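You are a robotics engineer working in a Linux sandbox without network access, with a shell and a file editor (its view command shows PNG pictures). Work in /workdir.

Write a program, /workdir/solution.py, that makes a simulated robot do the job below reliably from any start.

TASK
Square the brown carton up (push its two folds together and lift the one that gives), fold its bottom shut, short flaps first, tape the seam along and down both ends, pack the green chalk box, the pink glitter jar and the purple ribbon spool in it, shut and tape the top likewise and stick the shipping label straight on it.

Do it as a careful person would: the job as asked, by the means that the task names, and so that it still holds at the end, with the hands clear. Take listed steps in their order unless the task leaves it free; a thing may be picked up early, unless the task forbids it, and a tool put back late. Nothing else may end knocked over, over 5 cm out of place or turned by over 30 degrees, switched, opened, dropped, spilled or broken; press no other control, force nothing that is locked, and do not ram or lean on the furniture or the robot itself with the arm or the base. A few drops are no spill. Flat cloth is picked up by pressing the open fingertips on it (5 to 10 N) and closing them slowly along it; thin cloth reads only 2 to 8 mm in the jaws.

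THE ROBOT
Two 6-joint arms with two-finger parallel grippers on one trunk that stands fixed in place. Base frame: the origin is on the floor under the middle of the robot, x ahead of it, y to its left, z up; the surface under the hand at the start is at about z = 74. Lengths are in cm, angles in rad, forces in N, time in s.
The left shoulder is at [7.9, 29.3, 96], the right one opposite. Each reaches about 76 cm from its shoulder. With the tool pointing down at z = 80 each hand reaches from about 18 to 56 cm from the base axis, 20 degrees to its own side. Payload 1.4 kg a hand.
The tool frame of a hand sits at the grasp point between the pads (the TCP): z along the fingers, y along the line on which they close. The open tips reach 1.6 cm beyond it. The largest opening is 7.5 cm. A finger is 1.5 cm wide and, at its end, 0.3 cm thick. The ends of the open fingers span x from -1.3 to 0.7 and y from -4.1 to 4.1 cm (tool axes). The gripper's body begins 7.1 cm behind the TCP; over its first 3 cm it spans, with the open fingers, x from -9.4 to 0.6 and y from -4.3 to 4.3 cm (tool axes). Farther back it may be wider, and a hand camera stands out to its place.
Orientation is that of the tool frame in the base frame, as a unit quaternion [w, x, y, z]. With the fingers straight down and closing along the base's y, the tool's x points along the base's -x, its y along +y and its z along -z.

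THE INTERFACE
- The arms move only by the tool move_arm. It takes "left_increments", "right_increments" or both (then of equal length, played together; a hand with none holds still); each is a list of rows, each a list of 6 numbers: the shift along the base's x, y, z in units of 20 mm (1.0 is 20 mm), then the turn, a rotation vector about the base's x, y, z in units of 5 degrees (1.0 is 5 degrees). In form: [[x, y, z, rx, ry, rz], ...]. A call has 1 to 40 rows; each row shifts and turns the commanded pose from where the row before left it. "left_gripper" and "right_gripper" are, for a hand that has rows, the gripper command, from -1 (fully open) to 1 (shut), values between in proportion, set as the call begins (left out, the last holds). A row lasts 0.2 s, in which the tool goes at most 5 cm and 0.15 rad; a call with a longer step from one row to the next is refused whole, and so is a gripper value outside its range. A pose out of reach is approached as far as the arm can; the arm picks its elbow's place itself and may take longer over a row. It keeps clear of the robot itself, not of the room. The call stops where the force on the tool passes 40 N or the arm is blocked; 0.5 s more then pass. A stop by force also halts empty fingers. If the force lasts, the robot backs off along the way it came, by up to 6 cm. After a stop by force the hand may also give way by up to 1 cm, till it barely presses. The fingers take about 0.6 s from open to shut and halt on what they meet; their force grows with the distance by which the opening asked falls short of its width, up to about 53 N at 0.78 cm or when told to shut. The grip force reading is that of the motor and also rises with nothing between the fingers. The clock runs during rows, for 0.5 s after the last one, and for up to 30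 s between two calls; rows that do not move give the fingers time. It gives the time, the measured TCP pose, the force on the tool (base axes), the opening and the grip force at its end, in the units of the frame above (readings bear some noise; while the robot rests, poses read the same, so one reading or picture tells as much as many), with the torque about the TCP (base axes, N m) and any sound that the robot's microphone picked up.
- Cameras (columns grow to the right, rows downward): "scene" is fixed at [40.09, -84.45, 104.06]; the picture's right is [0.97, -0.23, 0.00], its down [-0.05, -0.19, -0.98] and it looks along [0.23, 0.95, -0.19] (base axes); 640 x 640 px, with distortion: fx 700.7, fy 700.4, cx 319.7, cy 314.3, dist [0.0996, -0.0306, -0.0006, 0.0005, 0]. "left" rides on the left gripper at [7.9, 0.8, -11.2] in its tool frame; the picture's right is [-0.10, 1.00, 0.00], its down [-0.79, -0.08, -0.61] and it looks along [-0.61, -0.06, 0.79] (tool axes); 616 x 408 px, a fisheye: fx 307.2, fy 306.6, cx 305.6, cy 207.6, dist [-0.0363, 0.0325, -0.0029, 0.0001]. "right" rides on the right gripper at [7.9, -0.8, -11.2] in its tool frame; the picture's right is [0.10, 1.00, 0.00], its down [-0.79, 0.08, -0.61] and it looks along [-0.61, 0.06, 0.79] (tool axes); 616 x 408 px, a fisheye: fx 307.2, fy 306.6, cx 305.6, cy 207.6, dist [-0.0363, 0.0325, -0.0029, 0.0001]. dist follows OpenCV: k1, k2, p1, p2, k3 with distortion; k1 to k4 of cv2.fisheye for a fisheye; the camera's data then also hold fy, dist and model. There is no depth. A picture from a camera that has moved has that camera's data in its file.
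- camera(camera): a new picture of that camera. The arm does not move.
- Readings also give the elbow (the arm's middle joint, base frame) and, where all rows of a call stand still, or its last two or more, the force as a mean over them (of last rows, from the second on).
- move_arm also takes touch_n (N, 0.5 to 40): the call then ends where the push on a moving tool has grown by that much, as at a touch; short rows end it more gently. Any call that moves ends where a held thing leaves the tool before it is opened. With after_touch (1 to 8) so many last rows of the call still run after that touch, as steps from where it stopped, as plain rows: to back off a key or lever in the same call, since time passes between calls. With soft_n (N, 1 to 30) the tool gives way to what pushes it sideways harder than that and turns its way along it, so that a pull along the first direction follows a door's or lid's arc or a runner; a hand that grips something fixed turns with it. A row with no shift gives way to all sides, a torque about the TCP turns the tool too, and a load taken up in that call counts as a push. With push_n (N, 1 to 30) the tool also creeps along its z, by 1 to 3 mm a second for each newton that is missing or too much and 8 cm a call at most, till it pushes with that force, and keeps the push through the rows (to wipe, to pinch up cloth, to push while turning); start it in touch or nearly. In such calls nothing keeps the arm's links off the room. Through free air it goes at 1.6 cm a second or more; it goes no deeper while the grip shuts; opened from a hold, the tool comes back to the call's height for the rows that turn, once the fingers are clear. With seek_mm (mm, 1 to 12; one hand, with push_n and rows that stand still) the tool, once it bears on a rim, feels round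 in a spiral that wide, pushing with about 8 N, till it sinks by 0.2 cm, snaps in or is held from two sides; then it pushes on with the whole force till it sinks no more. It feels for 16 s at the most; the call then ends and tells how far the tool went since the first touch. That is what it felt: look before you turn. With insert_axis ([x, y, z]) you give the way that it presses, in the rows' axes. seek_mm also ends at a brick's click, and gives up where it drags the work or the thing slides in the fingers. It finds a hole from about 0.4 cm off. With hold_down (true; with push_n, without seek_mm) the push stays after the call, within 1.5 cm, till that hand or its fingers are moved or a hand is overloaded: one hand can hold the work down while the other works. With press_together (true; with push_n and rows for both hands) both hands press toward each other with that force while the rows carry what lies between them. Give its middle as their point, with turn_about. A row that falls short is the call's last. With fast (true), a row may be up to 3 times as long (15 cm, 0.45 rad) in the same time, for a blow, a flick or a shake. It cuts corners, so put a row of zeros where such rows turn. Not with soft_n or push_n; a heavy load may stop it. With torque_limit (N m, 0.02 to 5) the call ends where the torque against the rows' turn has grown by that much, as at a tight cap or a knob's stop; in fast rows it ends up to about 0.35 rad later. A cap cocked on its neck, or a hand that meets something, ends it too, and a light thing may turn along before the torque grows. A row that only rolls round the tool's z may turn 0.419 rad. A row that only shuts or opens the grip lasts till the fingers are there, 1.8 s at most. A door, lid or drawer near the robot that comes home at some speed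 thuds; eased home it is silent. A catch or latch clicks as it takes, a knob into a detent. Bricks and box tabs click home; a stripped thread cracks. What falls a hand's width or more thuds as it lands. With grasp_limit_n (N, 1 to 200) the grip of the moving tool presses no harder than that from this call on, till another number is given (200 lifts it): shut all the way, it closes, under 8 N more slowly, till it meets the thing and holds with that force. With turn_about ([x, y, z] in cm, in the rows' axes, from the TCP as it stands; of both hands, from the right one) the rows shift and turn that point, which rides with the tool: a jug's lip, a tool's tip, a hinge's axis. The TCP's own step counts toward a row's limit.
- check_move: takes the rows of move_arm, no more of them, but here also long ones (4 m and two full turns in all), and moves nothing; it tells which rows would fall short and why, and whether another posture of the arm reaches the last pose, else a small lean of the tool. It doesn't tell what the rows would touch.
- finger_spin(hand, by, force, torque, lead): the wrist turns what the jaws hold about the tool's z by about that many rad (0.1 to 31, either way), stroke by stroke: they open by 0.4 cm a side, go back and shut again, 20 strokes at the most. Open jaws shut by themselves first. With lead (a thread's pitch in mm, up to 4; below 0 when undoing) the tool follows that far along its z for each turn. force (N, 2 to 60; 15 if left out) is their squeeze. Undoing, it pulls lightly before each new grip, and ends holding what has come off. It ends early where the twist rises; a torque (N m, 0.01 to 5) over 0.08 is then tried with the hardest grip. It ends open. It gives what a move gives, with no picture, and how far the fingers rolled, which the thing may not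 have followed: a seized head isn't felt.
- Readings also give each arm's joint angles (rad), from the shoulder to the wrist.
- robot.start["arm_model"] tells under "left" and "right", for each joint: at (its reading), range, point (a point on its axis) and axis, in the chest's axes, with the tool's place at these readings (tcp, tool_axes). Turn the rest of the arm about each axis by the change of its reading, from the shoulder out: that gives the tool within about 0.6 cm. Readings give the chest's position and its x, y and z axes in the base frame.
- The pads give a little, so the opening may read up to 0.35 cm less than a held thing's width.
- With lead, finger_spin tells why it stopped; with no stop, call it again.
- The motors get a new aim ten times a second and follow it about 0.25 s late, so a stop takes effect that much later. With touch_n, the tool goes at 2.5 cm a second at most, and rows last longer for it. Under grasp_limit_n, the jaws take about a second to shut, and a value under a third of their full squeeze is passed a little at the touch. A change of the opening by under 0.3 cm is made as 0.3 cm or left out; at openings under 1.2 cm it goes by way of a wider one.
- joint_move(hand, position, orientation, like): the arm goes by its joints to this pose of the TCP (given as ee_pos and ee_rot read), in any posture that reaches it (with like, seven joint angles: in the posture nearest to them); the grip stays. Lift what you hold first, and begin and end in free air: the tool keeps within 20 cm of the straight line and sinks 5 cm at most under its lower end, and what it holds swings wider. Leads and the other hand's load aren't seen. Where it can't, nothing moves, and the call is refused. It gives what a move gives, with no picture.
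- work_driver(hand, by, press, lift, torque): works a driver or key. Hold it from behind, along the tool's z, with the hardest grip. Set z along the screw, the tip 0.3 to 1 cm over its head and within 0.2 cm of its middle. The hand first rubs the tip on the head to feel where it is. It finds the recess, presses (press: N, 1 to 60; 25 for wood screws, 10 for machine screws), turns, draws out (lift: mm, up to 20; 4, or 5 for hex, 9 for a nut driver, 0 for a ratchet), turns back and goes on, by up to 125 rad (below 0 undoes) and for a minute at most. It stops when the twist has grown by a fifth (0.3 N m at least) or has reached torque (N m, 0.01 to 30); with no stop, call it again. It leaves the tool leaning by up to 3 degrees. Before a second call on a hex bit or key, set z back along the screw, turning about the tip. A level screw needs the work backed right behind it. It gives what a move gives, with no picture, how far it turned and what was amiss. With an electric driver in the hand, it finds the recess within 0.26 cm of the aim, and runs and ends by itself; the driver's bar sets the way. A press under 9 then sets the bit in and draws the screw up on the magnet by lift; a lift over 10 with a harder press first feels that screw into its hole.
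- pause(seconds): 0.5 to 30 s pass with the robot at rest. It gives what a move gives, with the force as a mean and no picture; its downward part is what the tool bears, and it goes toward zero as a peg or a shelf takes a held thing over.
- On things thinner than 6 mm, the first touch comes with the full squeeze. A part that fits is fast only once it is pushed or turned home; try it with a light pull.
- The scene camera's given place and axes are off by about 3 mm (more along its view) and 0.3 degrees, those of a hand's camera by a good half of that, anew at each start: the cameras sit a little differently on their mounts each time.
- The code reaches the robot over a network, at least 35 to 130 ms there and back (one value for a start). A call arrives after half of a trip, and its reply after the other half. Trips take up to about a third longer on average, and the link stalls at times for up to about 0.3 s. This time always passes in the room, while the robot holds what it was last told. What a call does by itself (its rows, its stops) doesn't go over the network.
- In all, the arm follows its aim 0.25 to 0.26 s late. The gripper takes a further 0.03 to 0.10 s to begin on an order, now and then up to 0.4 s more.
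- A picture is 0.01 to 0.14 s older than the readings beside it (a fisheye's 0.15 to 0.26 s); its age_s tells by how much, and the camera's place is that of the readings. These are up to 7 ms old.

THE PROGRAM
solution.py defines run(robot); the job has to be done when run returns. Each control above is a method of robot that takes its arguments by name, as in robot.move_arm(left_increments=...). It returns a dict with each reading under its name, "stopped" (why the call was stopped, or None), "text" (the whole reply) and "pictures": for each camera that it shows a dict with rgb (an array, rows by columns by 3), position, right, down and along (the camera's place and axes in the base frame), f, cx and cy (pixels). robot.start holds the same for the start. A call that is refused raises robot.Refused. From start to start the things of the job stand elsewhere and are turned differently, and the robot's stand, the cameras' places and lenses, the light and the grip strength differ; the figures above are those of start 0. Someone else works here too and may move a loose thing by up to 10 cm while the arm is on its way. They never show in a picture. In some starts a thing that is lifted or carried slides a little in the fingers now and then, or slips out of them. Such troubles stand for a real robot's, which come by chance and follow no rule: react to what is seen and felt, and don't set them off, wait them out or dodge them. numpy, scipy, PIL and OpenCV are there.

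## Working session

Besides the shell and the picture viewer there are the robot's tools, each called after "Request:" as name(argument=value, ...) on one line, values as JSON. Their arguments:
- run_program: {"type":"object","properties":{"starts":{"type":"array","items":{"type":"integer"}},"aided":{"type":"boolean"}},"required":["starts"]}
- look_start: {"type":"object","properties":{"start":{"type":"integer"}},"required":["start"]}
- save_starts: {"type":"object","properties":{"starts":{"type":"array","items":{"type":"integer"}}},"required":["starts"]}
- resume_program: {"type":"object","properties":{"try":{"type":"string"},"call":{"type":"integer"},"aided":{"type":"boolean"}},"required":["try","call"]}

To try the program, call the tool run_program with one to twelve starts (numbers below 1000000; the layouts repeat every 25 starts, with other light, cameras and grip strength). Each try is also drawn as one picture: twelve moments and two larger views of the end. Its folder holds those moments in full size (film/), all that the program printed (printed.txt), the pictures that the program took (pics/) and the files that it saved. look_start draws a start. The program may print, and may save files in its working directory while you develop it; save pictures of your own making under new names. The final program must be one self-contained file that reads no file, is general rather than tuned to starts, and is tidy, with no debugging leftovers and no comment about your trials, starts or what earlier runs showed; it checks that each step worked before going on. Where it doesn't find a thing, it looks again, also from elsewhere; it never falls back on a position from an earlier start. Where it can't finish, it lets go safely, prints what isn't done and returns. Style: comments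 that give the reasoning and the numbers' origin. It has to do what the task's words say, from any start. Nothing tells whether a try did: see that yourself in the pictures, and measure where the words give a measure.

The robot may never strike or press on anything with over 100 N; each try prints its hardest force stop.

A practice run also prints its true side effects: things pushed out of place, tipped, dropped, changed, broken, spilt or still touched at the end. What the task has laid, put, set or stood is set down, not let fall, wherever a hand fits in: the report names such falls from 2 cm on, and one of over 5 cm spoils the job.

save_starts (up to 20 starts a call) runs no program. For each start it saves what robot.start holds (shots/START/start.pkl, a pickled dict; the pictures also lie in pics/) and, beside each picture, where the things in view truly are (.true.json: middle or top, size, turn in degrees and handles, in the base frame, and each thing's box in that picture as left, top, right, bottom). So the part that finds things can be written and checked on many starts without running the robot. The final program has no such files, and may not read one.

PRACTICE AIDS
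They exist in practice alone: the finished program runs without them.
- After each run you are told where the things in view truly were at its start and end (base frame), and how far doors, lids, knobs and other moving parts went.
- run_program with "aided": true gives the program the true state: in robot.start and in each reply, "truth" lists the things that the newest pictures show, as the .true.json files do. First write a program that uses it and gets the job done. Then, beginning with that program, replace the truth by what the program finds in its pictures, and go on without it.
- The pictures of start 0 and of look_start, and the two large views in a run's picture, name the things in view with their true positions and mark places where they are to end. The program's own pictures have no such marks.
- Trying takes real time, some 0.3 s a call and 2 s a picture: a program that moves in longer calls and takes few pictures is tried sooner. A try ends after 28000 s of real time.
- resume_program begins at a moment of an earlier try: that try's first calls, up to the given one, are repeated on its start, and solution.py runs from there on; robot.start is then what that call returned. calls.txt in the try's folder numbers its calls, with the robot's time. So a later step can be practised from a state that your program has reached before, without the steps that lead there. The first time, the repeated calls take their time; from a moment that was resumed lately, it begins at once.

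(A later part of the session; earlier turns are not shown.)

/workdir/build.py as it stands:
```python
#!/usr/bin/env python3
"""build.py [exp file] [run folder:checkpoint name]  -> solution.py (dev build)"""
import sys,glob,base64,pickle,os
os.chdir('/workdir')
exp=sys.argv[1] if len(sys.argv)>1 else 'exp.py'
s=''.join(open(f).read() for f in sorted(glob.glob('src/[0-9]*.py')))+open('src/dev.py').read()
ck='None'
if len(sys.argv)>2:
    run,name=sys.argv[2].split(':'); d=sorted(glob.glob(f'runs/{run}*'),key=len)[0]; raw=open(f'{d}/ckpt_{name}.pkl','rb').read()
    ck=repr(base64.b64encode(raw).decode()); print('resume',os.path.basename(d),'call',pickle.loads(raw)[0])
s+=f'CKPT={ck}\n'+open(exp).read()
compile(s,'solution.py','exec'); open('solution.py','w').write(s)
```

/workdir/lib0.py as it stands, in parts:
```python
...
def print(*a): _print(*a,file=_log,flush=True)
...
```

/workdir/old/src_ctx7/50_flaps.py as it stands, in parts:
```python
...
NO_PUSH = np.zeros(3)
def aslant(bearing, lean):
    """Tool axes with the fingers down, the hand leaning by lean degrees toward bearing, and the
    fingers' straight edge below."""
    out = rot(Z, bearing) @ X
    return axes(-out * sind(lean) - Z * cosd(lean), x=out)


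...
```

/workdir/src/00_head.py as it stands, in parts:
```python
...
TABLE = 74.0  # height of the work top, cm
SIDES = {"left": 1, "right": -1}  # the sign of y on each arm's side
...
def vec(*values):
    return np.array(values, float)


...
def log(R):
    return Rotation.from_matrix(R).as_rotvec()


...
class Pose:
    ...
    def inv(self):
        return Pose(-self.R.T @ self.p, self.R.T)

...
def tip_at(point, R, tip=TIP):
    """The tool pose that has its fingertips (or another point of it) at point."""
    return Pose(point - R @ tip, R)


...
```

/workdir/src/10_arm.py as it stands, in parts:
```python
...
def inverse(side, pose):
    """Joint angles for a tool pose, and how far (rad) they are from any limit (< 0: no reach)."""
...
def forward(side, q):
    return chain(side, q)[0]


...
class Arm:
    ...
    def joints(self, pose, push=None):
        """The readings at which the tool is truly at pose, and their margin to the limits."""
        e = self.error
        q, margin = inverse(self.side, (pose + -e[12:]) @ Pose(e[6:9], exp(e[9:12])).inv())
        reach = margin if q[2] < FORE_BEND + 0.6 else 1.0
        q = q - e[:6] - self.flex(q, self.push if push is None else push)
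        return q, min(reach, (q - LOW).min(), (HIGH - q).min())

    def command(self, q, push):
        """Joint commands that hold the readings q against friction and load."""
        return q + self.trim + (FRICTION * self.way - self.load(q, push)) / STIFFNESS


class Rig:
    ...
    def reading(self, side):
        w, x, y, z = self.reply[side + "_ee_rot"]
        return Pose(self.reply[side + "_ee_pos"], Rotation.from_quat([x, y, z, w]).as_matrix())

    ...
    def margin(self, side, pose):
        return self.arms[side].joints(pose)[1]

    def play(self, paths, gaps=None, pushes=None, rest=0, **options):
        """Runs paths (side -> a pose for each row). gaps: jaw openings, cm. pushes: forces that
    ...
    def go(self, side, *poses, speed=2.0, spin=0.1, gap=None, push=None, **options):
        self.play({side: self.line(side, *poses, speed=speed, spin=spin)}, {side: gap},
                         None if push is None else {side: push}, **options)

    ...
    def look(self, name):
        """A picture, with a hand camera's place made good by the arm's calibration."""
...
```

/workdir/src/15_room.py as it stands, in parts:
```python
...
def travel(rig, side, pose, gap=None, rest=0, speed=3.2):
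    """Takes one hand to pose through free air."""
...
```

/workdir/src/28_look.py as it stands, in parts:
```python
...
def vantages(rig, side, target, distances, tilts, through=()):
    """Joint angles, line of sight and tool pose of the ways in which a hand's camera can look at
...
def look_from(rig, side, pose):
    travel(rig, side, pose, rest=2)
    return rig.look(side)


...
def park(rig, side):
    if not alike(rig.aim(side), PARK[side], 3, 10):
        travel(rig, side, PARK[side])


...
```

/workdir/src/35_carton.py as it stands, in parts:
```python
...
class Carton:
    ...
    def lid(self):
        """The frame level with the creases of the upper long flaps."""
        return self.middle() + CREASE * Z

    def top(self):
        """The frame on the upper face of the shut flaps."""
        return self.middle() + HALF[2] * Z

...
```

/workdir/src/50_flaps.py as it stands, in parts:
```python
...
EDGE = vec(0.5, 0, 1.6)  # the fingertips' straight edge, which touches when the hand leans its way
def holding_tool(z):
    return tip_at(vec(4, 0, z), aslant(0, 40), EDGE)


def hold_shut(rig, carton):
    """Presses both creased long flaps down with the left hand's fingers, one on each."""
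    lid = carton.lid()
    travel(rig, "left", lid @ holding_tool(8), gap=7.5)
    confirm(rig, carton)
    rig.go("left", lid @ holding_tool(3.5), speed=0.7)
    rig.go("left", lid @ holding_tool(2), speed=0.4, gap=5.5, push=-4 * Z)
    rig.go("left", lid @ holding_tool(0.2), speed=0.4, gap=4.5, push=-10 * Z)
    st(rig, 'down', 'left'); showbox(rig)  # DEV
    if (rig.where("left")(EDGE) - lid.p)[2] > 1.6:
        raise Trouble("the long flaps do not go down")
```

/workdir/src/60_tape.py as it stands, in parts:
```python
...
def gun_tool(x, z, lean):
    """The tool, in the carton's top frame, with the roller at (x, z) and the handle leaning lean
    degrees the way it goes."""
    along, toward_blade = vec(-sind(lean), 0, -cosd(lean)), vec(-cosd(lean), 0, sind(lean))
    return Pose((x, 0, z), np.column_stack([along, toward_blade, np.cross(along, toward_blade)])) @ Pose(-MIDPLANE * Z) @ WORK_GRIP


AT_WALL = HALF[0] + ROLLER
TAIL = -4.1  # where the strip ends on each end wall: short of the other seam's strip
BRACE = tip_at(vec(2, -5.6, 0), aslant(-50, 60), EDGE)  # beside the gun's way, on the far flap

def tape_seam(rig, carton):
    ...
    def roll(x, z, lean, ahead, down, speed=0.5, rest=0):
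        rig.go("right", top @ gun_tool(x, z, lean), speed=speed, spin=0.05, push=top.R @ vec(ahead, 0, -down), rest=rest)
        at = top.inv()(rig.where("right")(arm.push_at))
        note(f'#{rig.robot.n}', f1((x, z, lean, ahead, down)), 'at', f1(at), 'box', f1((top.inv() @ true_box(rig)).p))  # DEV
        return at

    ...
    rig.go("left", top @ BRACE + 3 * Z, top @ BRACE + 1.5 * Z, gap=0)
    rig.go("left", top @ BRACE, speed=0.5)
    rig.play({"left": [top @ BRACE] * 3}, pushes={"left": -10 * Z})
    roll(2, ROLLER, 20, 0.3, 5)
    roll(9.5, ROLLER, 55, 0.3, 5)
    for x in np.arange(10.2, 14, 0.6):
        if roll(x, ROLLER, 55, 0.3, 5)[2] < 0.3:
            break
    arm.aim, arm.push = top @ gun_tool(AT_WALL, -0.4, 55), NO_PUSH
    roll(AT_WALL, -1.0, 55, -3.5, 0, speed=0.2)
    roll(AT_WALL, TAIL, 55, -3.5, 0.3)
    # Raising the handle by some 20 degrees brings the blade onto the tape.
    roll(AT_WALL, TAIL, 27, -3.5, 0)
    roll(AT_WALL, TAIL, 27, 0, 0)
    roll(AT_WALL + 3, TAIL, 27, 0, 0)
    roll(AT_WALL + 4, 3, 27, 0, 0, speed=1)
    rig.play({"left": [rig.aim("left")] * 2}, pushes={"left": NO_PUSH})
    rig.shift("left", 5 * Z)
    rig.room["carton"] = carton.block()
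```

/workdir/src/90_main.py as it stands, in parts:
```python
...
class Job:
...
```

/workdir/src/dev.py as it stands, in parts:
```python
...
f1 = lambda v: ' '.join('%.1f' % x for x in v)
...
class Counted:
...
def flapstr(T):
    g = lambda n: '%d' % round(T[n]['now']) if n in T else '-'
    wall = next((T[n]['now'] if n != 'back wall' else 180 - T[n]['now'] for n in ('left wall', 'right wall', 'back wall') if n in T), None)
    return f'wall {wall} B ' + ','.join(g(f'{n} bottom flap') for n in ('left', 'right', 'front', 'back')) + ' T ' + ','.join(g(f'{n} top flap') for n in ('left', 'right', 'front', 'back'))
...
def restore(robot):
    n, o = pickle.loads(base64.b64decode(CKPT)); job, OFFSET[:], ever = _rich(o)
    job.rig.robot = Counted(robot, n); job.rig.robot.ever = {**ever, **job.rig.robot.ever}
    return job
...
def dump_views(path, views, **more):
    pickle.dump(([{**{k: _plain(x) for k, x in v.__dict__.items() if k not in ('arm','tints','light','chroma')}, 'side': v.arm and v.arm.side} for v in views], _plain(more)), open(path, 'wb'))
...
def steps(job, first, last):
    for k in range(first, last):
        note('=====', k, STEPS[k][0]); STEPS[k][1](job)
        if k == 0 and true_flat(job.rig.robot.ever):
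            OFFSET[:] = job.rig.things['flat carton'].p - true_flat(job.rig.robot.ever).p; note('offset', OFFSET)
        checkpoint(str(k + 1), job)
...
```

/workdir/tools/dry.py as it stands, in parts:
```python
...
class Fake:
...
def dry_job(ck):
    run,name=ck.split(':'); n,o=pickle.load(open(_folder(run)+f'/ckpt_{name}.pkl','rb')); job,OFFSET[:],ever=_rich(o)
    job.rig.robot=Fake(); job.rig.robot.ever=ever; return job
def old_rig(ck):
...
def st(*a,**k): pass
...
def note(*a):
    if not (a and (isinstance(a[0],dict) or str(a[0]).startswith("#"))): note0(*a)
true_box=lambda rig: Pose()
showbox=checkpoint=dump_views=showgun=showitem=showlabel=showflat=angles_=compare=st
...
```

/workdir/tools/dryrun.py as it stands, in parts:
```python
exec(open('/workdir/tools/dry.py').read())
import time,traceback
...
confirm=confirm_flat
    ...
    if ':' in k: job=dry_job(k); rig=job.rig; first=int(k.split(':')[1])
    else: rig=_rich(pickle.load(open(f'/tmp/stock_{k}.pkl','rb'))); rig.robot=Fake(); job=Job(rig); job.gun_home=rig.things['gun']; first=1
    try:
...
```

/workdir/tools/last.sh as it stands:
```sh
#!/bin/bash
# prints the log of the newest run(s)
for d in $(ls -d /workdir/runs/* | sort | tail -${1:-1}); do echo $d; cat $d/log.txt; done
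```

```bash
cd /workdir; python3 - <<'E'
import re
def sub(f,a,b,n=1):
    s=open(f).read(); assert s.count(a)>=1,(f,a); open(f,'w').write(s.replace(a,b) if n==0 else s.replace(a,b,n))
sub('src/50_flaps.py','''    travel(rig, "left", lid @ holding_tool(8), gap=7.5)
    confirm(rig, carton)
    rig.go("left", lid @ holding_tool(3.5), speed=0.7)
    rig.go("left", lid @ holding_tool(2), speed=0.4, gap=5.5, push=-4 * Z)
    rig.go("left", lid @ holding_tool(0.2), speed=0.4, gap=4.5, push=-10 * Z)
''','''    travel(rig, "left", lid @ holding_tool(7.5), gap=7.5)
    confirm(rig, carton)
    rig.go("left", lid @ holding_tool(3.5), speed=0.7)
    rig.go("left", lid @ holding_tool(2), speed=0.4, gap=5.5, push=-4 * Z)
    rig.go("left", lid @ holding_tool(0.6), speed=0.4, gap=4.0, push=-10 * Z)
    st(rig, 'down', 'left'); showbox(rig)  # DEV
    rig.go("left", lid @ holding_tool(0.2), gap=2.5, push=-14 * Z, rest=2)
''')
sub('src/60_tape.py','BRACE = tip_at(vec(2, -5.6, 0), aslant(-50, 60), EDGE)','BRACE = tip_at(vec(6, -5.6, 0), aslant(-60, 68), EDGE)')
sub('src/60_tape.py','''    arm.aim, arm.push = top @ gun_tool(AT_WALL, -0.4, 55), NO_PUSH
    roll(AT_WALL, -1.0, 55, -3.5, 0, speed=0.2)
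''','''    roll(AT_WALL, -1.8, 55, -2, 2)
''')
sub('src/60_tape.py',"""'box', f1((top.inv() @ true_box(rig)).p))""","""'box', f1((top.inv() @ true_box(rig)).p), [v for k, v in rig.reply.items() if 'sound' in k], flapstr(rig.robot.truth)[10:26])""")
sub('src/dev.py',"    job.rig.robot = Counted(robot, n);","    job.rig.sounds = ''; job.rig.robot = Counted(robot, n);")
sub('tools/dry.py',"job.rig.robot=Fake(); job.rig.robot.ever=ever;","job.rig.robot=Fake(); job.rig.sounds=''; job.rig.robot.ever=ever;")
sub('tools/dryrun.py',"rig.robot=Fake(); job=Job(rig)","rig.robot=Fake(); rig.sounds=''; job=Job(rig)")
E
cat > exp.py <<'E'
def end_views(job):
    rig,c=job.rig,job.carton; top=c.top(); V=[]
    for side,g in SIDES.items():
        opts=[o for o in vantages(rig,side,top(vec(g*9,0,-1.5)),(24,30,36),(35,50,65),['carton'])]
        note(side,len(opts),sorted([round(float(-g*o[1]@top.R[:,0]),2) for o in opts])[-5:])
        _,ray,pose=max(opts,key=lambda o:min(0.6,-g*o[1]@top.R[:,0])-0.03*np.abs(o[0]-rig.arms[side].read).sum())
        V.append(look_from(rig,side,pose))
    V.append(rig.look('scene')); dump_views('ends.pkl',V,top=top)
def experiment(robot):
    job=restore(robot); steps(job,5,6); end_views(job)
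E
./build.py exp.py 068_start8:5
```

```text
resume 068_start8 call 203
```

Request:
resume_program(try="068_start8", call=203, aided=true)

```text
start 8: the program ran to its end; ended at 471 s after 19 calls; force stops 0; side effects: prize carton back bottom is still touched; prize carton front bottom is still touched; prize tape gun is still touched; picture: runs/071_start8/film.png
truly, at the start (base frame, cm): brown carton middle [47.0, -15.0, 74.2], turned -90.0 degrees; green chalk box middle [43.2, 24.5, 75.2], turned 86.0 degrees; brown carton inside top [42.5, -15.0, 81.3], turned -90.0 degrees; pink glitter jar middle [36.2, 15.4, 75.8], turned -156.0 degrees; purple ribbon spool middle [64.9, 1.5, 75.4], turned -24.0 degrees; shipping label middle [58.8, 12.5, 81.5], turned -90.0 degrees; brown carton left bottom flap middle [38.8, -12.0, 74.8], turned to 0.0 degrees (shut 90.0, open 0.0); brown carton front bottom flap middle [38.4, -15.0, 74.2], turned to 0.0 degrees (shut 90.0, open 0.0); brown carton left wall middle [47.0, -12.0, 74.8], turned to 2.0 degrees (shut 90.0, open 0.0); brown carton back bottom flap middle [38.4, -29.0, 75.1], turned to 0.0 degrees (shut 90.0, open 0.0); brown carton back wall middle [47.0, -29.0, 75.1], turned to 178.0 degrees (shut 90.0, open 0.0); brown carton left top flap middle [55.2, -12.0, 74.8], turned to 0.0 degrees (shut 90.0, open 0.0); label feeder middle [62.1, 12.5, 77.7], turned -90.0 degrees; brown carton front top flap middle [55.6, -15.0, 74.2], turned to 0.0 degrees (shut 90.0, open 0.0); brown carton back top flap middle [55.6, -29.0, 75.1], turned to 0.0 degrees (shut 90.0, open 0.0)
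truly, at the end (base frame, cm): brown carton middle [42.9, -22.9, 86.1], turned -42.0 degrees; green chalk box middle [43.2, 24.5, 75.2], turned 86.0 degrees; brown carton inside top [47.7, -17.5, 90.6], turned -42.0 degrees; pink glitter jar middle [36.2, 15.4, 75.8], turned -156.0 degrees; purple ribbon spool middle [35.3, 32.9, 75.4], turned 15.0 degrees; shipping label middle [58.8, 12.5, 81.5], turned -90.0 degrees; brown carton left bottom flap middle [42.9, -13.4, 90.7], turned to 92.1 degrees (shut 90.0, open 0.0); brown carton front bottom flap middle [45.2, -20.3, 92.0], turned to 77.0 degrees (shut 90.0, open 0.0); brown carton back bottom flap middle [50.6, -15.2, 91.9], turned to 79.0 degrees (shut 90.0, open 0.0); blue tape gun middle [62.9, -32.1, 99.1], turned 141.0 degrees; brown carton left wall middle [40.4, -10.9, 86.1], turned to 87.2 degrees (shut 90.0, open 0.0); brown carton right bottom flap middle [53.0, -22.1, 90.3], turned to 99.2 degrees (shut 90.0, open 0.0); brown carton back wall middle [53.0, -12.6, 86.1], turned to 92.8 degrees (shut 90.0, open 0.0); brown carton right wall middle [55.5, -24.5, 86.1], turned to 87.2 degrees (shut 90.0, open 0.0); brown carton left top flap middle [40.4, -10.9, 77.9], turned to 0.0 degrees (shut 90.0, open 0.0); brown carton front top flap middle [42.9, -22.8, 77.5], turned to 0.5 degrees (shut 90.0, open 0.0)
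truly, parts that move: brown carton left bottom flap turns from 90 (shut) to 0 (open) degrees: 0 at the start, 0 to 153.1 on the way, 92.1 at the end; brown carton front bottom flap turns from 90 (shut) to 0 (open) degrees: 0 at the start, 0 to 77 on the way, 77 at the end; brown carton left wall turns from 90 (shut) to 0 (open) degrees: 2 at the start, 2 to 133.1 on the way, 87.2 at the end; brown carton back bottom flap turns from 90 (shut) to 0 (open) degrees: 0 at the start, -22 to 79.1 on the way, 79 at the end; brown carton back wall turns from 90 (shut) to 0 (open) degrees: 178 at the start, 46.9 to 178 on the way, 92.8 at the end; brown carton left top flap turns from 90 (shut) to 0 (open) degrees: 0 at the start, 0 to 0 on the way, 0 at the end; brown carton front top flap turns from 90 (shut) to 0 (open) degrees: 0 at the start, 0 to 5.2 on the way, 0.5 at the end; brown carton back top flap turns from 90 (shut) to 0 (open) degrees: 0 at the start, 0 to 1.2 on the way, 1.1 at the end
```

```bash
cd /workdir; tools/last.sh | cut -c1-190
```

```text
/workdir/runs/071_start8
===== 5 tape its bottom
  sees gun [ 58.5 -67.    9.9] 0.72 2
  hover gun [ 0.3 -0.   0.7] 0.71
#213 gun r tip 39.7 -67.1 75.0 lag 0.0 0.0 0.0 (0 0 0) F (-1 -1 3) g 2.18
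    gun centre off -0.1 -0.1 0.1 yaw 12.0 tilt 1
  !! margin 216 left -0.0 [0.8 1.1 0.2 1.2 1.6 0.1]
  confirm [-0.2  0.1  0.8] 0.94 0.93
#221 down l tip 45.4 -15.2 93.5 lag 0.1 -0.4 1.3 (-1 -1 0) F (1 -1 11) g 4.0
  #221  box 47.8 -17.5 86.1 yaw 138 z (0 0 -10) wall 87.2 B 92,99,77,79 T 0,-,0,-
  STOP 222 stopped in row 3 (left hand): the arm was blocked (hand on something outside); the commanded pose is now the measured one
TROUBLE stopped in row 3 (left hand): the arm was blocked (hand on something outside); the commanded pose is now the measured one ['tape:tape_seam(rig, carton)', 'tape_seam:hold_shut(rig, ca
```

```bash
cd /workdir; for r in 045 046 062 063; do echo == $r; cut -c1-150 runs/${r}_start8/log.txt | grep -v CKPT | tail -32 | head -24; done
```

```text
== 045
  #108 short box 46.3 -12.7 86.1 yaw 132 z -0.0 -0.0 -10.0 bB=-5 fB=-2 fT=0 lB=89 lT=6 rB=91 rT=0 rW=88
#111 in l tip 46.6 -2.3 95.6 lag -0.2 0.3 -0.6 (0 1 1) F (-4 3 1) g 4.97
  #111  box 46.3 -12.7 86.1 yaw 132 z -0.0 0.0 -10.0 bB=-5 bT=0 fB=-2 fT=0 lB=89 lT=6 rB=91 rW=88
#112 shut l tip 46.8 -2.4 95.8 lag -0.0 0.2 -0.4 (0 0 1) F (-2 1 1) g 0.26
  #112  box 46.1 -13.0 86.2 yaw 134 z -0.0 -0.0 -10.0 bB=0 bT=0 fB=-1 fT=0 lB=89 lT=6 rB=91 rW=87
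#114 40 l tip 44.5 -4.4 95.5 lag 0.1 0.3 0.4 (-1 -2 1) F (-2 2 11) g 0.27
  #114  box 46.0 -12.9 86.3 yaw 134 z 0.1 -0.1 -10.0 bB=40 bT=0 fB=-1 fT=0 lB=89 lT=6 rB=91 rW=87
#115 80 l tip 43.0 -5.7 93.0 lag -0.2 0.1 0.5 (-1 -3 0) F (-1 2 9) g 0.27
  #115  box 45.9 -12.9 86.3 yaw 133 z 0.1 -0.2 -10.0 bB=77 bT=1 fB=-1 fT=0 lB=89 lT=6 rB=91 rW=88
  #117  box 46.1 -12.9 86.1 yaw 133 z -0.0 -0.0 -10.0 bB=41 bT=1 fB=-1 fT=0 lB=89 lT=6 rB=91 rW=87
  #118  box 46.1 -12.9 86.1 yaw 133 z -0.0 -0.0 -10.0 bB=41 bT=1 fB=-1 fT=0 lB=89 lT=6 rB=91 rW=87
  #119 long box 46.1 -12.9 86.1 yaw 133 z -0.0 -0.0 -10.0 bB=41 bT=1 fB=-1 fT=0 lB=89 lT=6 rB=91 rW=87
#121 in l tip 35.9 -12.1 95.5 lag -0.1 0.5 -0.7 (0 0 1) F (-3 4 1) g 4.97
  #121  box 46.1 -12.9 86.1 yaw 133 z -0.0 -0.0 -10.0 bB=41 bT=1 fB=-1 fT=0 lB=89 lT=6 rB=91 rW=87
#122 shut l tip 36.0 -12.2 95.7 lag 0.0 0.4 -0.5 (0 0 1) F (-2 2 0) g 0.26
  #122  box 45.9 -13.0 86.2 yaw 134 z -0.0 -0.0 -10.0 bB=41 bT=1 fB=0 fT=0 lB=89 lT=6 rB=91 rW=87
#124 40 l tip 38.3 -10.2 94.7 lag -0.0 0.1 -0.4 (0 0 1) F (0 -1 6) g 0.26
  #124  box 46.0 -12.8 86.1 yaw 134 z -0.0 0.0 -10.0 bB=41 bT=1 fB=39 fT=0 lB=89 lT=6 rB=91 rW=88
#125 80 l tip 39.4 -9.1 92.0 lag -0.2 0.1 -0.4 (1 0 0) F (-2 0 6) g 0.26
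  #125  box 46.1 -12.6 86.1 yaw 133 z -0.0 -0.0 -10.0 bB=41 bT=1 fB=76 fT=0 lB=89 lT=6 rB=91 rW=88
  #127  box 46.1 -12.7 86.1 yaw 133 z -0.0 -0.0 -10.0 bB=41 bT=1 fB=41 fT=0 lB=89 lT=6 rB=91 rW=87
  #128  box 46.1 -12.7 86.1 yaw 133 z -0.0 -0.0 -10.0 bB=41 bT=1 fB=41 fT=0 lB=89 lT=6 rB=91 rW=87
  #129 long box 46.1 -12.7 86.1 yaw 133 z -0.0 -0.0 -10.0 bB=41 bT=1 fB=41 fT=0 lB=89 lT=6 rB=91 rW=87
#131 on l tip 43.8 -9.9 95.3 lag 0.2 0.2 0.2 (0 -1 1) F (6 -6 4) g 7.5
== 046
#148 beside r tip 62.4 -27.0 103.3 lag 0.1 0.0 -0.5 (0 1 0) F (1 0 -2) g 2.18
{'name': 'blue tape gun', 'centre': [60.8, -28.7, 99.2], 'size': [30.7, 12.5, 5.8], 'yaw': 130.0, 'tilt': 91, 'foot_top_z': [83.0, 115.5], 'handles': 
#151 (np.float64(-11.5), -5.5, -10, 0, 0) at -11.4 0.3 -6.3 F (-5 -3 -4) box -0.0 0.0 -5.3 tilt (0 0)
#152 (np.float64(-11.5), -5.5, -10, 3.5, 0) at -11.4 0.2 -6.3 F (-5 -2 -5) box -0.0 0.0 -5.3 tilt (0 0)
  SOUND 153 ['rip, rip']
#153 (np.float64(-11.5), -0.2, -10, 3.5, 0) at -11.4 0.3 -1.1 F (-4 -1 -7) box -0.0 0.0 -5.3 tilt (0 0)
#154 (np.float64(-11.5), np.float64(0.2), -10, 3.5, 0) at -10.9 0.3 -0.2 F (-4 2 -5) box -0.0 0.0 -5.3 tilt (0 0)
#155 (np.float64(-11.5), np.float64(0.6), -10, 3.5, 0) at -7.0 0.7 0.9 F (-4 -2 -3) box -0.0 0.0 -5.3 tilt (0 0)
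  SOUND 156 ['rip, rip']
#156 (-4, 1.2, -10, 0.3, 5) at -4.1 0.2 0.7 F (-5 -3 1) box -0.0 0.0 -5.3 tilt (0 0)
  #158  box 46.1 -12.8 86.1 yaw 133 z -0.0 -0.0 -10.0 bB=90 bT=1 fB=90 fT=1 lB=90 lT=6 rB=91 rW=87
#161 brace l tip 49.2 -7.6 92.3 lag 0.4 0.2 0.4 (-1 -2 1) F (0 1 13) g 0.0
  #161  box 46.1 -12.8 86.1 yaw 133 z -0.0 -0.0 -10.0 bB=90 bT=1 fB=90 fT=1 lB=90 lT=6 rB=91 rW=87
  SOUND 162 ['rip, rip, rip, rip']
#162 (2, 1.2, 20, 0.3, 5) at 2.0 0.3 0.7 F (-2 -3 2) box -0.0 0.0 -5.3 tilt (0 0)
  SOUND 163 ['rip, rip, rip, rip']
#163 (9.5, 1.2, 55, 0.3, 5) at 9.2 0.3 0.7 F (-2 2 0) box -0.0 0.0 -5.3 tilt (0 0)
#164 (np.float64(10.2), 1.2, 55, 0.3, 5) at 11.2 0.4 -1.0 F (-1 1 -2) box -0.0 0.0 -5.3 tilt (0 0)
  SOUND 165 ['rip']
#165 (np.float64(11.5), -1.0, 55, -3.5, 0) at 11.1 0.1 -1.2 F (4 -1 -4) box -0.0 0.0 -5.3 tilt (0 0)
  SOUND 166 ['rip']
#166 (np.float64(11.5), -6, 55, -3.5, 0.3) at 11.2 0.1 -6.2 F (4 -1 -1) box -0.0 0.0 -5.3 tilt (0 0)
#167 (np.float64(11.5), -6, 48, -3.5, 0) at 11.2 0.4 -6.4 F (4 0 -7) box -0.0 0.0 -5.3 tilt (0 0)
  SOUND 168 ['snap']
== 062
  #283  box 47.8 -15.2 79.2 yaw 136 z 0.0 0.0 10.0 bB=90 bT=0 fB=90 fT=41 lB=90 lT=92 rB=90 rT=93 rW=87
#284 shut l tip 37.4 -14.8 88.8 lag -0.1 0.3 -0.7 (0 0 1) F (-2 2 1) g 0.3
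  #284  box 47.5 -15.2 79.2 yaw 138 z 0.0 0.0 10.0 bB=90 bT=0 fB=90 fT=41 lB=90 lT=92 rB=90 rT=93 rW=87
#286 40 l tip 39.5 -12.8 87.8 lag -0.2 0.0 -0.5 (1 0 0) F (-1 -2 8) g 0.31
  #286  box 47.5 -15.1 79.2 yaw 137 z 0.0 0.0 10.0 bB=90 bT=39 fB=90 fT=41 lB=90 lT=92 rB=90 rT=93 rW=87
#287 80 l tip 40.4 -11.7 85.0 lag -0.4 -0.1 -0.6 (1 1 0) F (-2 0 6) g 0.3
  #287  box 47.5 -14.9 79.2 yaw 137 z 0.0 0.0 10.0 bB=90 bT=76 fB=90 fT=41 lB=90 lT=92 rB=90 rT=93 rW=87
  #289  box 47.6 -14.8 79.2 yaw 138 z 0.0 0.0 10.0 bB=90 bT=41 fB=90 fT=41 lB=90 lT=92 rB=90 rT=93 rW=87
  #290  box 47.6 -14.8 79.2 yaw 138 z 0.0 0.0 10.0 bB=90 bT=41 fB=90 fT=41 lB=90 lT=92 rB=90 rT=93 rW=87
  #290  box 47.6 -14.8 79.2 yaw 138 z 0.0 0.0 10.0 bB=90 bT=41 fB=90 fT=41 lB=90 lT=92 rB=90 rT=93 rW=87
#292 on l tip 45.1 -12.3 88.6 lag 0.2 0.1 0.3 (-1 -1 1) F (0 -1 4) g 7.5
  #292  box 47.6 -14.8 79.2 yaw 138 z 0.0 0.0 10.0 bB=90 bT=41 fB=90 fT=46 lB=90 lT=92 rB=90 rT=93 rW=87
#293 half l tip 45.4 -12.4 87.4 lag 0.5 -0.0 0.6 (-1 -2 1) F (0 -1 6) g 5.58
  #293  box 47.5 -14.8 79.2 yaw 138 z 0.0 0.0 10.0 bB=90 bT=62 fB=90 fT=64 lB=90 lT=92 rB=90 rT=93 rW=87
#294 down l tip 45.6 -12.3 85.5 lag 0.7 0.1 0.5 (-1 -2 1) F (-5 5 16) g 4.46
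  #294  box 47.5 -14.8 79.2 yaw 138 z 0.0 0.0 10.0 bB=90 bT=90 fB=90 fT=90 lB=90 lT=92 rB=90 rT=93 rW=87
  #294  box 47.5 -14.8 79.2 yaw 138 z 0.0 0.0 10.0 bB=90 bT=90 fB=90 fT=90 lB=90 lT=92 rB=90 rT=93 rW=87
#297 gun r tip 43.4 -57.0 74.6 lag 0.3 -0.1 -0.3 (0 0 0) F (0 -2 2) g 2.18
#299 beside l tip 45.6 -12.4 85.5 lag 0.6 0.0 0.5 (-1 -2 1) F (-2 3 16) g 4.49
#299 beside r tip 65.1 -27.7 96.3 lag 0.1 -0.1 -0.7 (0 1 0) F (1 0 -2) g 2.18
#300 (np.float64(-11.5), -5.5, -10, 0, 0) at -11.6 0.3 -6.5 F (-8 -4 -5) box -0.0 0.0 -5.3 tilt (0 0)
  SOUND 301 ['rip']
#301 (np.float64(-11.5), -5.5, -10, 3.5, 0) at -11.4 0.4 -6.5 F (-5 0 -5) box -0.0 0.0 -5.3 tilt (0 0)
#302 (np.float64(-11.5), -0.2, -10, 3.5, 0) at -11.3 0.3 -1.2 F (-3 0 -7) box -0.0 0.0 -5.3 tilt (0 0)
== 063
{'name': 'blue tape gun', 'centre': [63.5, -29.5, 92.2], 'size': [30.7, 12.5, 5.8], 'yaw': 136.0, 'tilt': 90, 'foot_top_z': [76.0, 108.4], 'handles': 
#301 (np.float64(-11.5), -5.5, -10, 0, 0) at -11.6 0.3 -6.5 F (-6 -3 -4) box -0.0 -0.0 -5.3 tilt (0 0)
  SOUND 302 ['rip']
#302 (np.float64(-11.5), -5.5, -10, 3.5, 0) at -11.4 0.2 -6.5 F (-7 -2 -5) box -0.0 -0.0 -5.3 tilt (0 0)
#303 (np.float64(-11.5), -0.2, -10, 3.5, 0) at -11.4 0.2 -1.3 F (-4 0 -7) box -0.0 -0.0 -5.3 tilt (0 0)
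#304 (np.float64(-11.5), np.float64(0.2), -10, 3.5, 0) at -10.9 0.1 -0.2 F (1 2 -5) box -0.0 -0.0 -5.3 tilt (0 0)
#305 (np.float64(-11.5), np.float64(0.6), -10, 3.5, 0) at -8.3 0.5 0.5 F (2 2 -6) box -0.0 -0.0 -5.3 tilt (0 0)
  SOUND 306 ['snap, rip, rip']
#306 (-4, 1.2, -10, 0.3, 5) at -4.5 0.1 0.7 F (-2 1 1) box -0.0 0.0 -5.3 tilt (0 0)
  #308  box 47.5 -14.8 79.2 yaw 138 z 0.0 0.0 10.0 bT=90 fT=90 lT=92 rT=93 rW=87
  SOUND 311 ['rip']
#311 brace l tip 50.2 -9.3 85.3 lag 0.5 0.3 0.3 (0 -2 1) F (-1 1 12) g 0.0
  #311  box 47.5 -14.8 79.2 yaw 138 z 0.0 0.0 10.0 bT=90 fT=90 lT=92 rT=93 rW=87
  SOUND 312 ['rip, rip, rip']
#312 (2, 1.2, 20, 0.3, 5) at 1.6 0.1 0.7 F (-5 -4 1) box -0.0 -0.0 -5.3 tilt (0 0)
  SOUND 313 ['rip, rip, rip, rip, rip']
#313 (9.5, 1.2, 55, 0.3, 5) at 8.9 0.2 0.7 F (-2 2 2) box -0.0 -0.0 -5.3 tilt (0 0)
#314 (np.float64(10.2), 1.2, 55, 0.3, 5) at 10.3 0.0 0.4 F (0 2 -2) box -0.0 -0.0 -5.3 tilt (0 0)
  SOUND 315 ['rip']
#315 (np.float64(11.5), -1.0, 55, -3.5, 0) at 11.2 0.2 -1.6 F (4 -2 -3) box -0.0 -0.0 -5.3 tilt (0 0)
  SOUND 316 ['rip, snap, rip']
#316 (np.float64(11.5), -6, 55, -3.5, 0.3) at 11.3 0.1 -6.7 F (4 -1 -2) box -0.0 -0.0 -5.3 tilt (0 0)
#317 (np.float64(11.5), -6, 48, -3.5, 0) at 11.3 0.3 -6.7 F (5 -1 -8) box -0.0 -0.0 -5.3 tilt (0 0)
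#318 (np.float64(11.5), -6, 41, -3.5, 0) at 11.4 0.3 -6.6 F (6 -4 -9) box -0.1 -0.0 -5.3 tilt (0 0)
```

```bash
cd /workdir; cat > exp.py <<'E'
def experiment(robot):
    job=restore(robot); rig=job.rig; arm=rig.arms['left']; park(rig,'right')
    for p,b,lean in (((44,4),150,60),((44,4),150,35),((33,-2),130,15),((33,4),60,55)):
        pose=tip_at(vec(*p,TABLE),aslant(b,lean),EDGE); note('case',p,b,lean,rig.margin('left',pose))
        try: travel(rig,'left',pose+3*Z,gap=3)
        except Trouble as e: note(e); continue
        rig.go('left',pose,speed=0.5)
        for F in range(8,34,1):
            try: rig.play({'left':[pose]*2},pushes={'left':-F*Z})
            except Halted: note(' stopped at',F,'last',last); break
            r=rig.reading('left'); last=(np.linalg.norm(arm.told.p-r.p).round(1),np.linalg.norm(log(arm.told.R@r.R.T)).round(2),(inverse('left',arm.told)[0]-arm.read).round(2).tolist(),rig.reply['left_wrist_force'])
        else: note(' ok',last)
        arm.push=NO_PUSH; rig.go('left',pose+4*Z)
E
./build.py exp.py 068_start8:5
```

```text
resume 068_start8 call 203
```

Request:
resume_program(try="068_start8", call=203, aided=true)

```text
start 8: the program ran to its end; ended at 506 s after 75 calls; force stops 2, the hardest at 43 N; side effects: none; picture: runs/072_start8/film.png
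truly, at the start (base frame, cm): brown carton middle [47.0, -15.0, 74.2], turned -90.0 degrees; green chalk box middle [43.2, 24.5, 75.2], turned 86.0 degrees; brown carton inside top [42.5, -15.0, 81.3], turned -90.0 degrees; pink glitter jar middle [36.2, 15.4, 75.8], turned -156.0 degrees; purple ribbon spool middle [64.9, 1.5, 75.4], turned -24.0 degrees; shipping label middle [58.8, 12.5, 81.5], turned -90.0 degrees; brown carton left bottom flap middle [38.8, -12.0, 74.8], turned to 0.0 degrees (shut 90.0, open 0.0); brown carton front bottom flap middle [38.4, -15.0, 74.2], turned to 0.0 degrees (shut 90.0, open 0.0); brown carton left wall middle [47.0, -12.0, 74.8], turned to 2.0 degrees (shut 90.0, open 0.0); brown carton back bottom flap middle [38.4, -29.0, 75.1], turned to 0.0 degrees (shut 90.0, open 0.0); brown carton back wall middle [47.0, -29.0, 75.1], turned to 178.0 degrees (shut 90.0, open 0.0); brown carton left top flap middle [55.2, -12.0, 74.8], turned to 0.0 degrees (shut 90.0, open 0.0); label feeder middle [62.1, 12.5, 77.7], turned -90.0 degrees; brown carton front top flap middle [55.6, -15.0, 74.2], turned to 0.0 degrees (shut 90.0, open 0.0); brown carton back top flap middle [55.6, -29.0, 75.1], turned to 0.0 degrees (shut 90.0, open 0.0)
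truly, at the end (base frame, cm): brown carton middle [42.1, -21.8, 86.1], turned -43.0 degrees; green chalk box middle [43.2, 24.5, 75.2], turned 86.0 degrees; brown carton inside top [47.0, -16.6, 90.6], turned -43.0 degrees; pink glitter jar middle [36.0, 15.2, 75.8], turned -156.0 degrees; purple ribbon spool middle [35.3, 32.9, 75.4], turned 15.0 degrees; shipping label middle [58.8, 12.5, 81.5], turned -90.0 degrees; brown carton left top flap middle [39.7, -9.8, 77.9], turned to 0.0 degrees (shut 90.0, open 0.0); brown carton left wall middle [39.7, -9.8, 86.1], turned to 87.4 degrees (shut 90.0, open 0.0); brown carton left bottom flap middle [42.2, -12.4, 90.7], turned to 92.1 degrees (shut 90.0, open 0.0); brown carton back top flap middle [52.2, -11.7, 77.5], turned to 1.1 degrees (shut 90.0, open 0.0); brown carton back wall middle [52.3, -11.7, 86.1], turned to 92.6 degrees (shut 90.0, open 0.0); brown carton front top flap middle [42.1, -21.8, 77.5], turned to 0.2 degrees (shut 90.0, open 0.0); label feeder middle [62.1, 12.5, 77.7], turned -90.0 degrees; brown carton back bottom flap middle [50.7, -13.4, 93.9], turned to 40.8 degrees (shut 90.0, open 0.0); blue tape gun middle [43.3, -64.2, 76.9], turned 12.0 degrees; brown carton front bottom flap middle [43.7, -20.1, 93.9], turned to 40.7 degrees (shut 90.0, open 0.0)
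truly, parts that move: brown carton left bottom flap turns from 90 (shut) to 0 (open) degrees: 0 at the start, 0 to 92.1 on the way, 92.1 at the end; brown carton front bottom flap turns from 90 (shut) to 0 (open) degrees: 0 at the start, 0 to 40.7 on the way, 40.7 at the end; brown carton left wall turns from 90 (shut) to 0 (open) degrees: 2 at the start, 2 to 87.4 on the way, 87.4 at the end; brown carton back bottom flap turns from 90 (shut) to 0 (open) degrees: 0 at the start, 0 to 40.8 on the way, 40.8 at the end; brown carton back wall turns from 90 (shut) to 0 (open) degrees: 178 at the start, 92.6 to 178 on the way, 92.6 at the end; brown carton left top flap turns from 90 (shut) to 0 (open) degrees: 0 at the start, 0 to 0 on the way, 0 at the end; brown carton front top flap turns from 90 (shut) to 0 (open) degrees: 0 at the start, 0 to 0.2 on the way, 0.2 at the end; brown carton back top flap turns from 90 (shut) to 0 (open) degrees: 0 at the start, 0 to 1.1 on the way, 1.1 at the end
```

```bash
cd /workdir; tools/last.sh | cut -c1-220
```

```text
/workdir/runs/072_start8
case (44, 4) 150 60 0.6
  STOP 213 stopped in row 2 (left hand): the force on the tool passed its limit at 43 N (the readings are from after the stop); the commanded pose is n
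 stopped at 14 last (np.float64(12.5), np.float64(0.35), [0.0, 0.14, 0.06, 0.15, -0.01, 0.0], [1.4, -2.8, 38.2])
case (44, 4) 150 35 1.0
  STOP 231 stopped in row 2 (left hand): the arm was blocked (hand on something outside); the commanded pose is now the measured one
 stopped at 22 last (np.float64(12.1), np.float64(0.34), [0.0, 0.14, 0.08, 0.11, -0.01, 0.02], [-6.0, 5.2, 36.4])
case (33, -2) 130 15 1.0
  STOP 254 stopped in row 2 (left hand): the arm was blocked (hand on something outside); the commanded pose is now the measured one
 stopped at 27 last (np.float64(8.4), np.float64(0.17), [-0.0, 0.15, 0.08, -0.06, -0.01, -0.0], [-0.4, 2.1, 37.2])
case (33, 4) 60 55 0.34
  STOP 277 stopped in row 2 (left hand): the force on the tool passed its limit at 41 N (the readings are from after the stop); the commanded pose is n
 stopped at 27 last (np.float64(9.3), np.float64(0.33), [0.0, 0.13, 0.03, -0.12, 0.33, -0.02], [-5.2, 2.4, 36.9])
```

```bash
cd /workdir; cat > /tmp/t12.py <<'E'
exec(open('/workdir/tools/dry.py').read())
job=dry_job('068_start8:5'); rig=job.rig; arm=rig.arms['left']; arm.trim*=0; lid=job.carton.lid()
for lean in (40,30,20,10):
  for x in (4,7):
    out=''
    for F in (10,12,14):
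        aim=lid@tip_at(vec(x,0,0.2),aslant(0,lean),EDGE); act=aim+1.3*Z
        q,m=arm.joints(aim,-F*Z); arm.way=np.array([0,1,1,1,0,0.]); qc=arm.command(q,-F*Z); qa=arm.joints(act,-F*Z)[0]
        out+=f' | F{F} m{m:.2f} d={np.linalg.norm(forward("left",qc).p-forward("left",qa).p):.1f} {(qc-qa)[1:4].round(2).tolist()}'
    print(lean,x,out)
E
python3 /tmp/t12.py; grep -n -i "block" runs/0[0-6]*/log.txt | cut -c1-140 | head -20
```

```text
40 4  | F10 m0.79 d=9.5 [0.08, 0.11, 0.07] | F12 m0.79 d=10.9 [0.09, 0.12, 0.09] | F14 m0.79 d=12.2 [0.11, 0.13, 0.11]
40 7  | F10 m0.90 d=9.3 [0.08, 0.1, 0.07] | F12 m0.90 d=10.5 [0.1, 0.11, 0.09] | F14 m0.90 d=11.8 [0.11, 0.12, 0.11]
30 4  | F10 m-0.14 d=7.5 [0.1, 0.05, 0.06] | F12 m-0.14 d=8.5 [0.12, 0.06, 0.07] | F14 m-0.14 d=9.5 [0.13, 0.06, 0.08]
30 7  | F10 m0.14 d=7.9 [0.06, 0.15, 0.0] | F12 m0.14 d=8.9 [0.07, 0.16, 0.02] | F14 m0.14 d=9.9 [0.08, 0.16, 0.03]
20 4  | F10 m-0.58 d=6.0 [0.1, 0.04, 0.01] | F12 m-0.58 d=6.8 [0.11, 0.05, 0.02] | F14 m-0.58 d=7.6 [0.12, 0.06, 0.02]
20 7  | F10 m-0.30 d=6.0 [0.1, 0.04, 0.01] | F12 m-0.30 d=6.8 [0.11, 0.05, 0.02] | F14 m-0.30 d=7.5 [0.12, 0.05, 0.02]
10 4  | F10 m-1.01 d=5.1 [0.09, 0.04, -0.03] | F12 m-1.01 d=5.7 [0.1, 0.04, -0.03] | F14 m-1.01 d=6.4 [0.11, 0.05, -0.04]
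10 7  | F10 m-0.73 d=5.0 [0.09, 0.04, -0.03] | F12 m-0.73 d=5.7 [0.1, 0.04, -0.04] | F14 m-0.73 d=6.3 [0.11, 0.05, -0.04]
runs/023_start8/log.txt:3:  STOP 69 stopped in row 13 (right hand): the arm was blocked; the commanded pose is now the measured one
runs/023_start8/log.txt:6:  STOP 70 stopped in row 24 (right hand): the arm was blocked; the commanded pose is now the measured one
runs/032_start8/log.txt:32:  STOP 111 stopped in row 5 (left hand): the arm was blocked (hand on something outside); the commanded pose is n
runs/032_start8/log.txt:36:  STOP 112 stopped in row 8 (left hand): the arm was blocked; the commanded pose is now the measured one
runs/039_start8/log.txt:51:  STOP 110 stopped in row 5 (left hand): the arm was blocked (hand on something outside); the commanded pose is n
runs/044_start8/log.txt:19:  STOP 125 stopped in row 22 (left hand): the arm was blocked; the commanded pose is now the measured one
runs/044_start8/log.txt:20:TROUBLE stopped in row 22 (left hand): the arm was blocked; the commanded pose is now the measured one
runs/047_start8/log.txt:28:  STOP 192 stopped in row 3 (left hand): the arm was blocked; the commanded pose is now the measured one
runs/047_start8/log.txt:29:TROUBLE stopped in row 3 (left hand): the arm was blocked; the commanded pose is now the measured one
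runs/048_start8/log.txt:40:  STOP 203 stopped in row 3 (left hand): the arm was blocked (hand on something outside); the commanded pose is n
runs/048_start8/log.txt:41:TROUBLE stopped in row 3 (left hand): the arm was blocked (hand on something outside); the commanded pose is
runs/058_start8/log.txt:8:  STOP 218 stopped in row 5 (left hand): the arm was blocked (hand on something outside); the commanded pose is no
runs/058_start8/log.txt:9:TROUBLE stopped in row 5 (left hand): the arm was blocked (hand on something outside); the commanded pose is
runs/061_start8/log.txt:67:  STOP 293 stopped in row 5 (left hand): the arm was blocked (hand on something outside); the commanded pose is n
runs/061_start8/log.txt:68:TROUBLE stopped in row 5 (left hand): the arm was blocked (hand on something outside); the commanded pose is
runs/062_start8/log.txt:46:  STOP 310 stopped in row 3 (left hand): the arm was blocked (hand on something outside); the commanded pose is n
runs/062_start8/log.txt:47:TROUBLE stopped in row 3 (left hand): the arm was blocked (hand on something outside); the commanded pose is
runs/068_start8/log.txt:197:  STOP 411 stopped in row 3 (left hand): the arm was blocked (hand on something outside); the commanded pose is 
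runs/068_start8/log.txt:198:TROUBLE stopped in row 3 (left hand): the arm was blocked (hand on something outside); the commanded pose is now
```

```bash
cd /workdir; python3 - <<'E'
def sub(f,a,b,n=1):
    s=open(f).read(); assert s.count(a)>=1,(f,a); open(f,'w').write(s.replace(a,b) if n==0 else s.replace(a,b,n))
sub('src/50_flaps.py','''    rig.go("left", lid @ holding_tool(0.6), speed=0.4, gap=4.0, push=-10 * Z)
    st(rig, 'down', 'left'); showbox(rig)  # DEV
    rig.go("left", lid @ holding_tool(0.2), gap=2.5, push=-14 * Z, rest=2)
''','''    rig.go("left", lid @ holding_tool(0.6), speed=0.4, gap=4.0, push=-9 * Z)
    st(rig, 'down', 'left'); showbox(rig)  # DEV
    rig.go("left", lid @ holding_tool(0.2), speed=0.1, gap=1.8, push=-11.5 * Z, rest=2)
''')
E
cat > /tmp/ends.py <<'E'
def end_views(job):
    rig,c=job.rig,job.carton; top=c.top(); V=[]
    for side,g in SIDES.items():
        opts=[o for o in vantages(rig,side,top(vec(g*9,0,-1.5)),(24,30,36),(35,50,65),['carton'])]
        note(side,len(opts),sorted([round(float(-g*o[1]@top.R[:,0]),2) for o in opts])[-5:])
        _,ray,pose=max(opts,key=lambda o:min(0.6,-g*o[1]@top.R[:,0])-0.03*np.abs(o[0]-rig.arms[side].read).sum())
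        V.append(look_from(rig,side,pose))
    V.append(rig.look('scene')); dump_views('ends.pkl',V,top=top)
E
cp /tmp/ends.py exp.py; cat >> exp.py <<'E'
def experiment(robot):
    job=restore(robot); steps(job,5,6); end_views(job)
E
./build.py exp.py 068_start8:5
```

```text
resume 068_start8 call 203
```

Request:
resume_program(try="068_start8", call=203, aided=true)

```text
start 8: the program ran to its end; ended at 562 s after 68 calls; force stops 0; side effects: none; picture: runs/073_start8/film.png
truly, at the start (base frame, cm): brown carton middle [47.0, -15.0, 74.2], turned -90.0 degrees; green chalk box middle [43.2, 24.5, 75.2], turned 86.0 degrees; brown carton inside top [42.5, -15.0, 81.3], turned -90.0 degrees; pink glitter jar middle [36.2, 15.4, 75.8], turned -156.0 degrees; purple ribbon spool middle [64.9, 1.5, 75.4], turned -24.0 degrees; shipping label middle [58.8, 12.5, 81.5], turned -90.0 degrees; brown carton left bottom flap middle [38.8, -12.0, 74.8], turned to 0.0 degrees (shut 90.0, open 0.0); brown carton front bottom flap middle [38.4, -15.0, 74.2], turned to 0.0 degrees (shut 90.0, open 0.0); brown carton left wall middle [47.0, -12.0, 74.8], turned to 2.0 degrees (shut 90.0, open 0.0); brown carton back bottom flap middle [38.4, -29.0, 75.1], turned to 0.0 degrees (shut 90.0, open 0.0); brown carton back wall middle [47.0, -29.0, 75.1], turned to 178.0 degrees (shut 90.0, open 0.0); brown carton left top flap middle [55.2, -12.0, 74.8], turned to 0.0 degrees (shut 90.0, open 0.0); label feeder middle [62.1, 12.5, 77.7], turned -90.0 degrees; brown carton front top flap middle [55.6, -15.0, 74.2], turned to 0.0 degrees (shut 90.0, open 0.0); brown carton back top flap middle [55.6, -29.0, 75.1], turned to 0.0 degrees (shut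 90.0, open 0.0)
truly, at the end (base frame, cm): brown carton middle [42.8, -22.5, 86.1], turned -40.0 degrees; green chalk box middle [43.2, 24.5, 75.2], turned 86.0 degrees; brown carton inside top [47.4, -17.0, 90.6], turned -40.0 degrees; pink glitter jar middle [36.2, 15.4, 75.8], turned -156.0 degrees; purple ribbon spool middle [35.3, 32.9, 75.4], turned 15.0 degrees; shipping label middle [58.8, 12.5, 81.5], turned -90.0 degrees; brown carton front bottom flap middle [45.1, -19.8, 91.4], turned to 86.7 degrees (shut 90.0, open 0.0); brown carton right bottom flap middle [52.9, -21.4, 90.3], turned to 99.1 degrees (shut 90.0, open 0.0); brown carton left bottom flap middle [42.5, -13.1, 90.7], turned to 92.0 degrees (shut 90.0, open 0.0); brown carton left wall middle [39.9, -10.7, 86.1], turned to 87.3 degrees (shut 90.0, open 0.0); brown carton right wall middle [55.5, -23.8, 86.1], turned to 87.3 degrees (shut 90.0, open 0.0); brown carton back bottom flap middle [50.3, -14.7, 91.5], turned to 86.1 degrees (shut 90.0, open 0.0); brown carton back wall middle [52.5, -11.9, 86.1], turned to 92.7 degrees (shut 90.0, open 0.0); brown carton front top flap middle [42.9, -22.5, 77.5], turned to 1.4 degrees (shut 90.0, open 0.0); brown carton right top flap middle [55.5, -23.8, 77.9], turned to -0.1 degrees (shut 90.0, open 0.0); brown carton left top flap middle [39.9, -10.7, 77.9], turned to 0.0 degrees (shut 90.0, open 0.0)
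truly, parts that move: brown carton left bottom flap turns from 90 (shut) to 0 (open) degrees: 0 at the start, 0 to 92.1 on the way, 92 at the end; brown carton front bottom flap turns from 90 (shut) to 0 (open) degrees: 0 at the start, 0 to 86.8 on the way, 86.7 at the end; brown carton left wall turns from 90 (shut) to 0 (open) degrees: 2 at the start, 2 to 87.5 on the way, 87.3 at the end; brown carton back bottom flap turns from 90 (shut) to 0 (open) degrees: 0 at the start, 0 to 86.2 on the way, 86.1 at the end; brown carton back wall turns from 90 (shut) to 0 (open) degrees: 178 at the start, 92.5 to 178 on the way, 92.7 at the end; brown carton left top flap turns from 90 (shut) to 0 (open) degrees: 0 at the start, 0 to 0 on the way, 0 at the end; brown carton front top flap turns from 90 (shut) to 0 (open) degrees: 0 at the start, 0 to 1.4 on the way, 1.4 at the end; brown carton back top flap turns from 90 (shut) to 0 (open) degrees: 0 at the start, -1.2 to 2.2 on the way, -1.2 at the end
```

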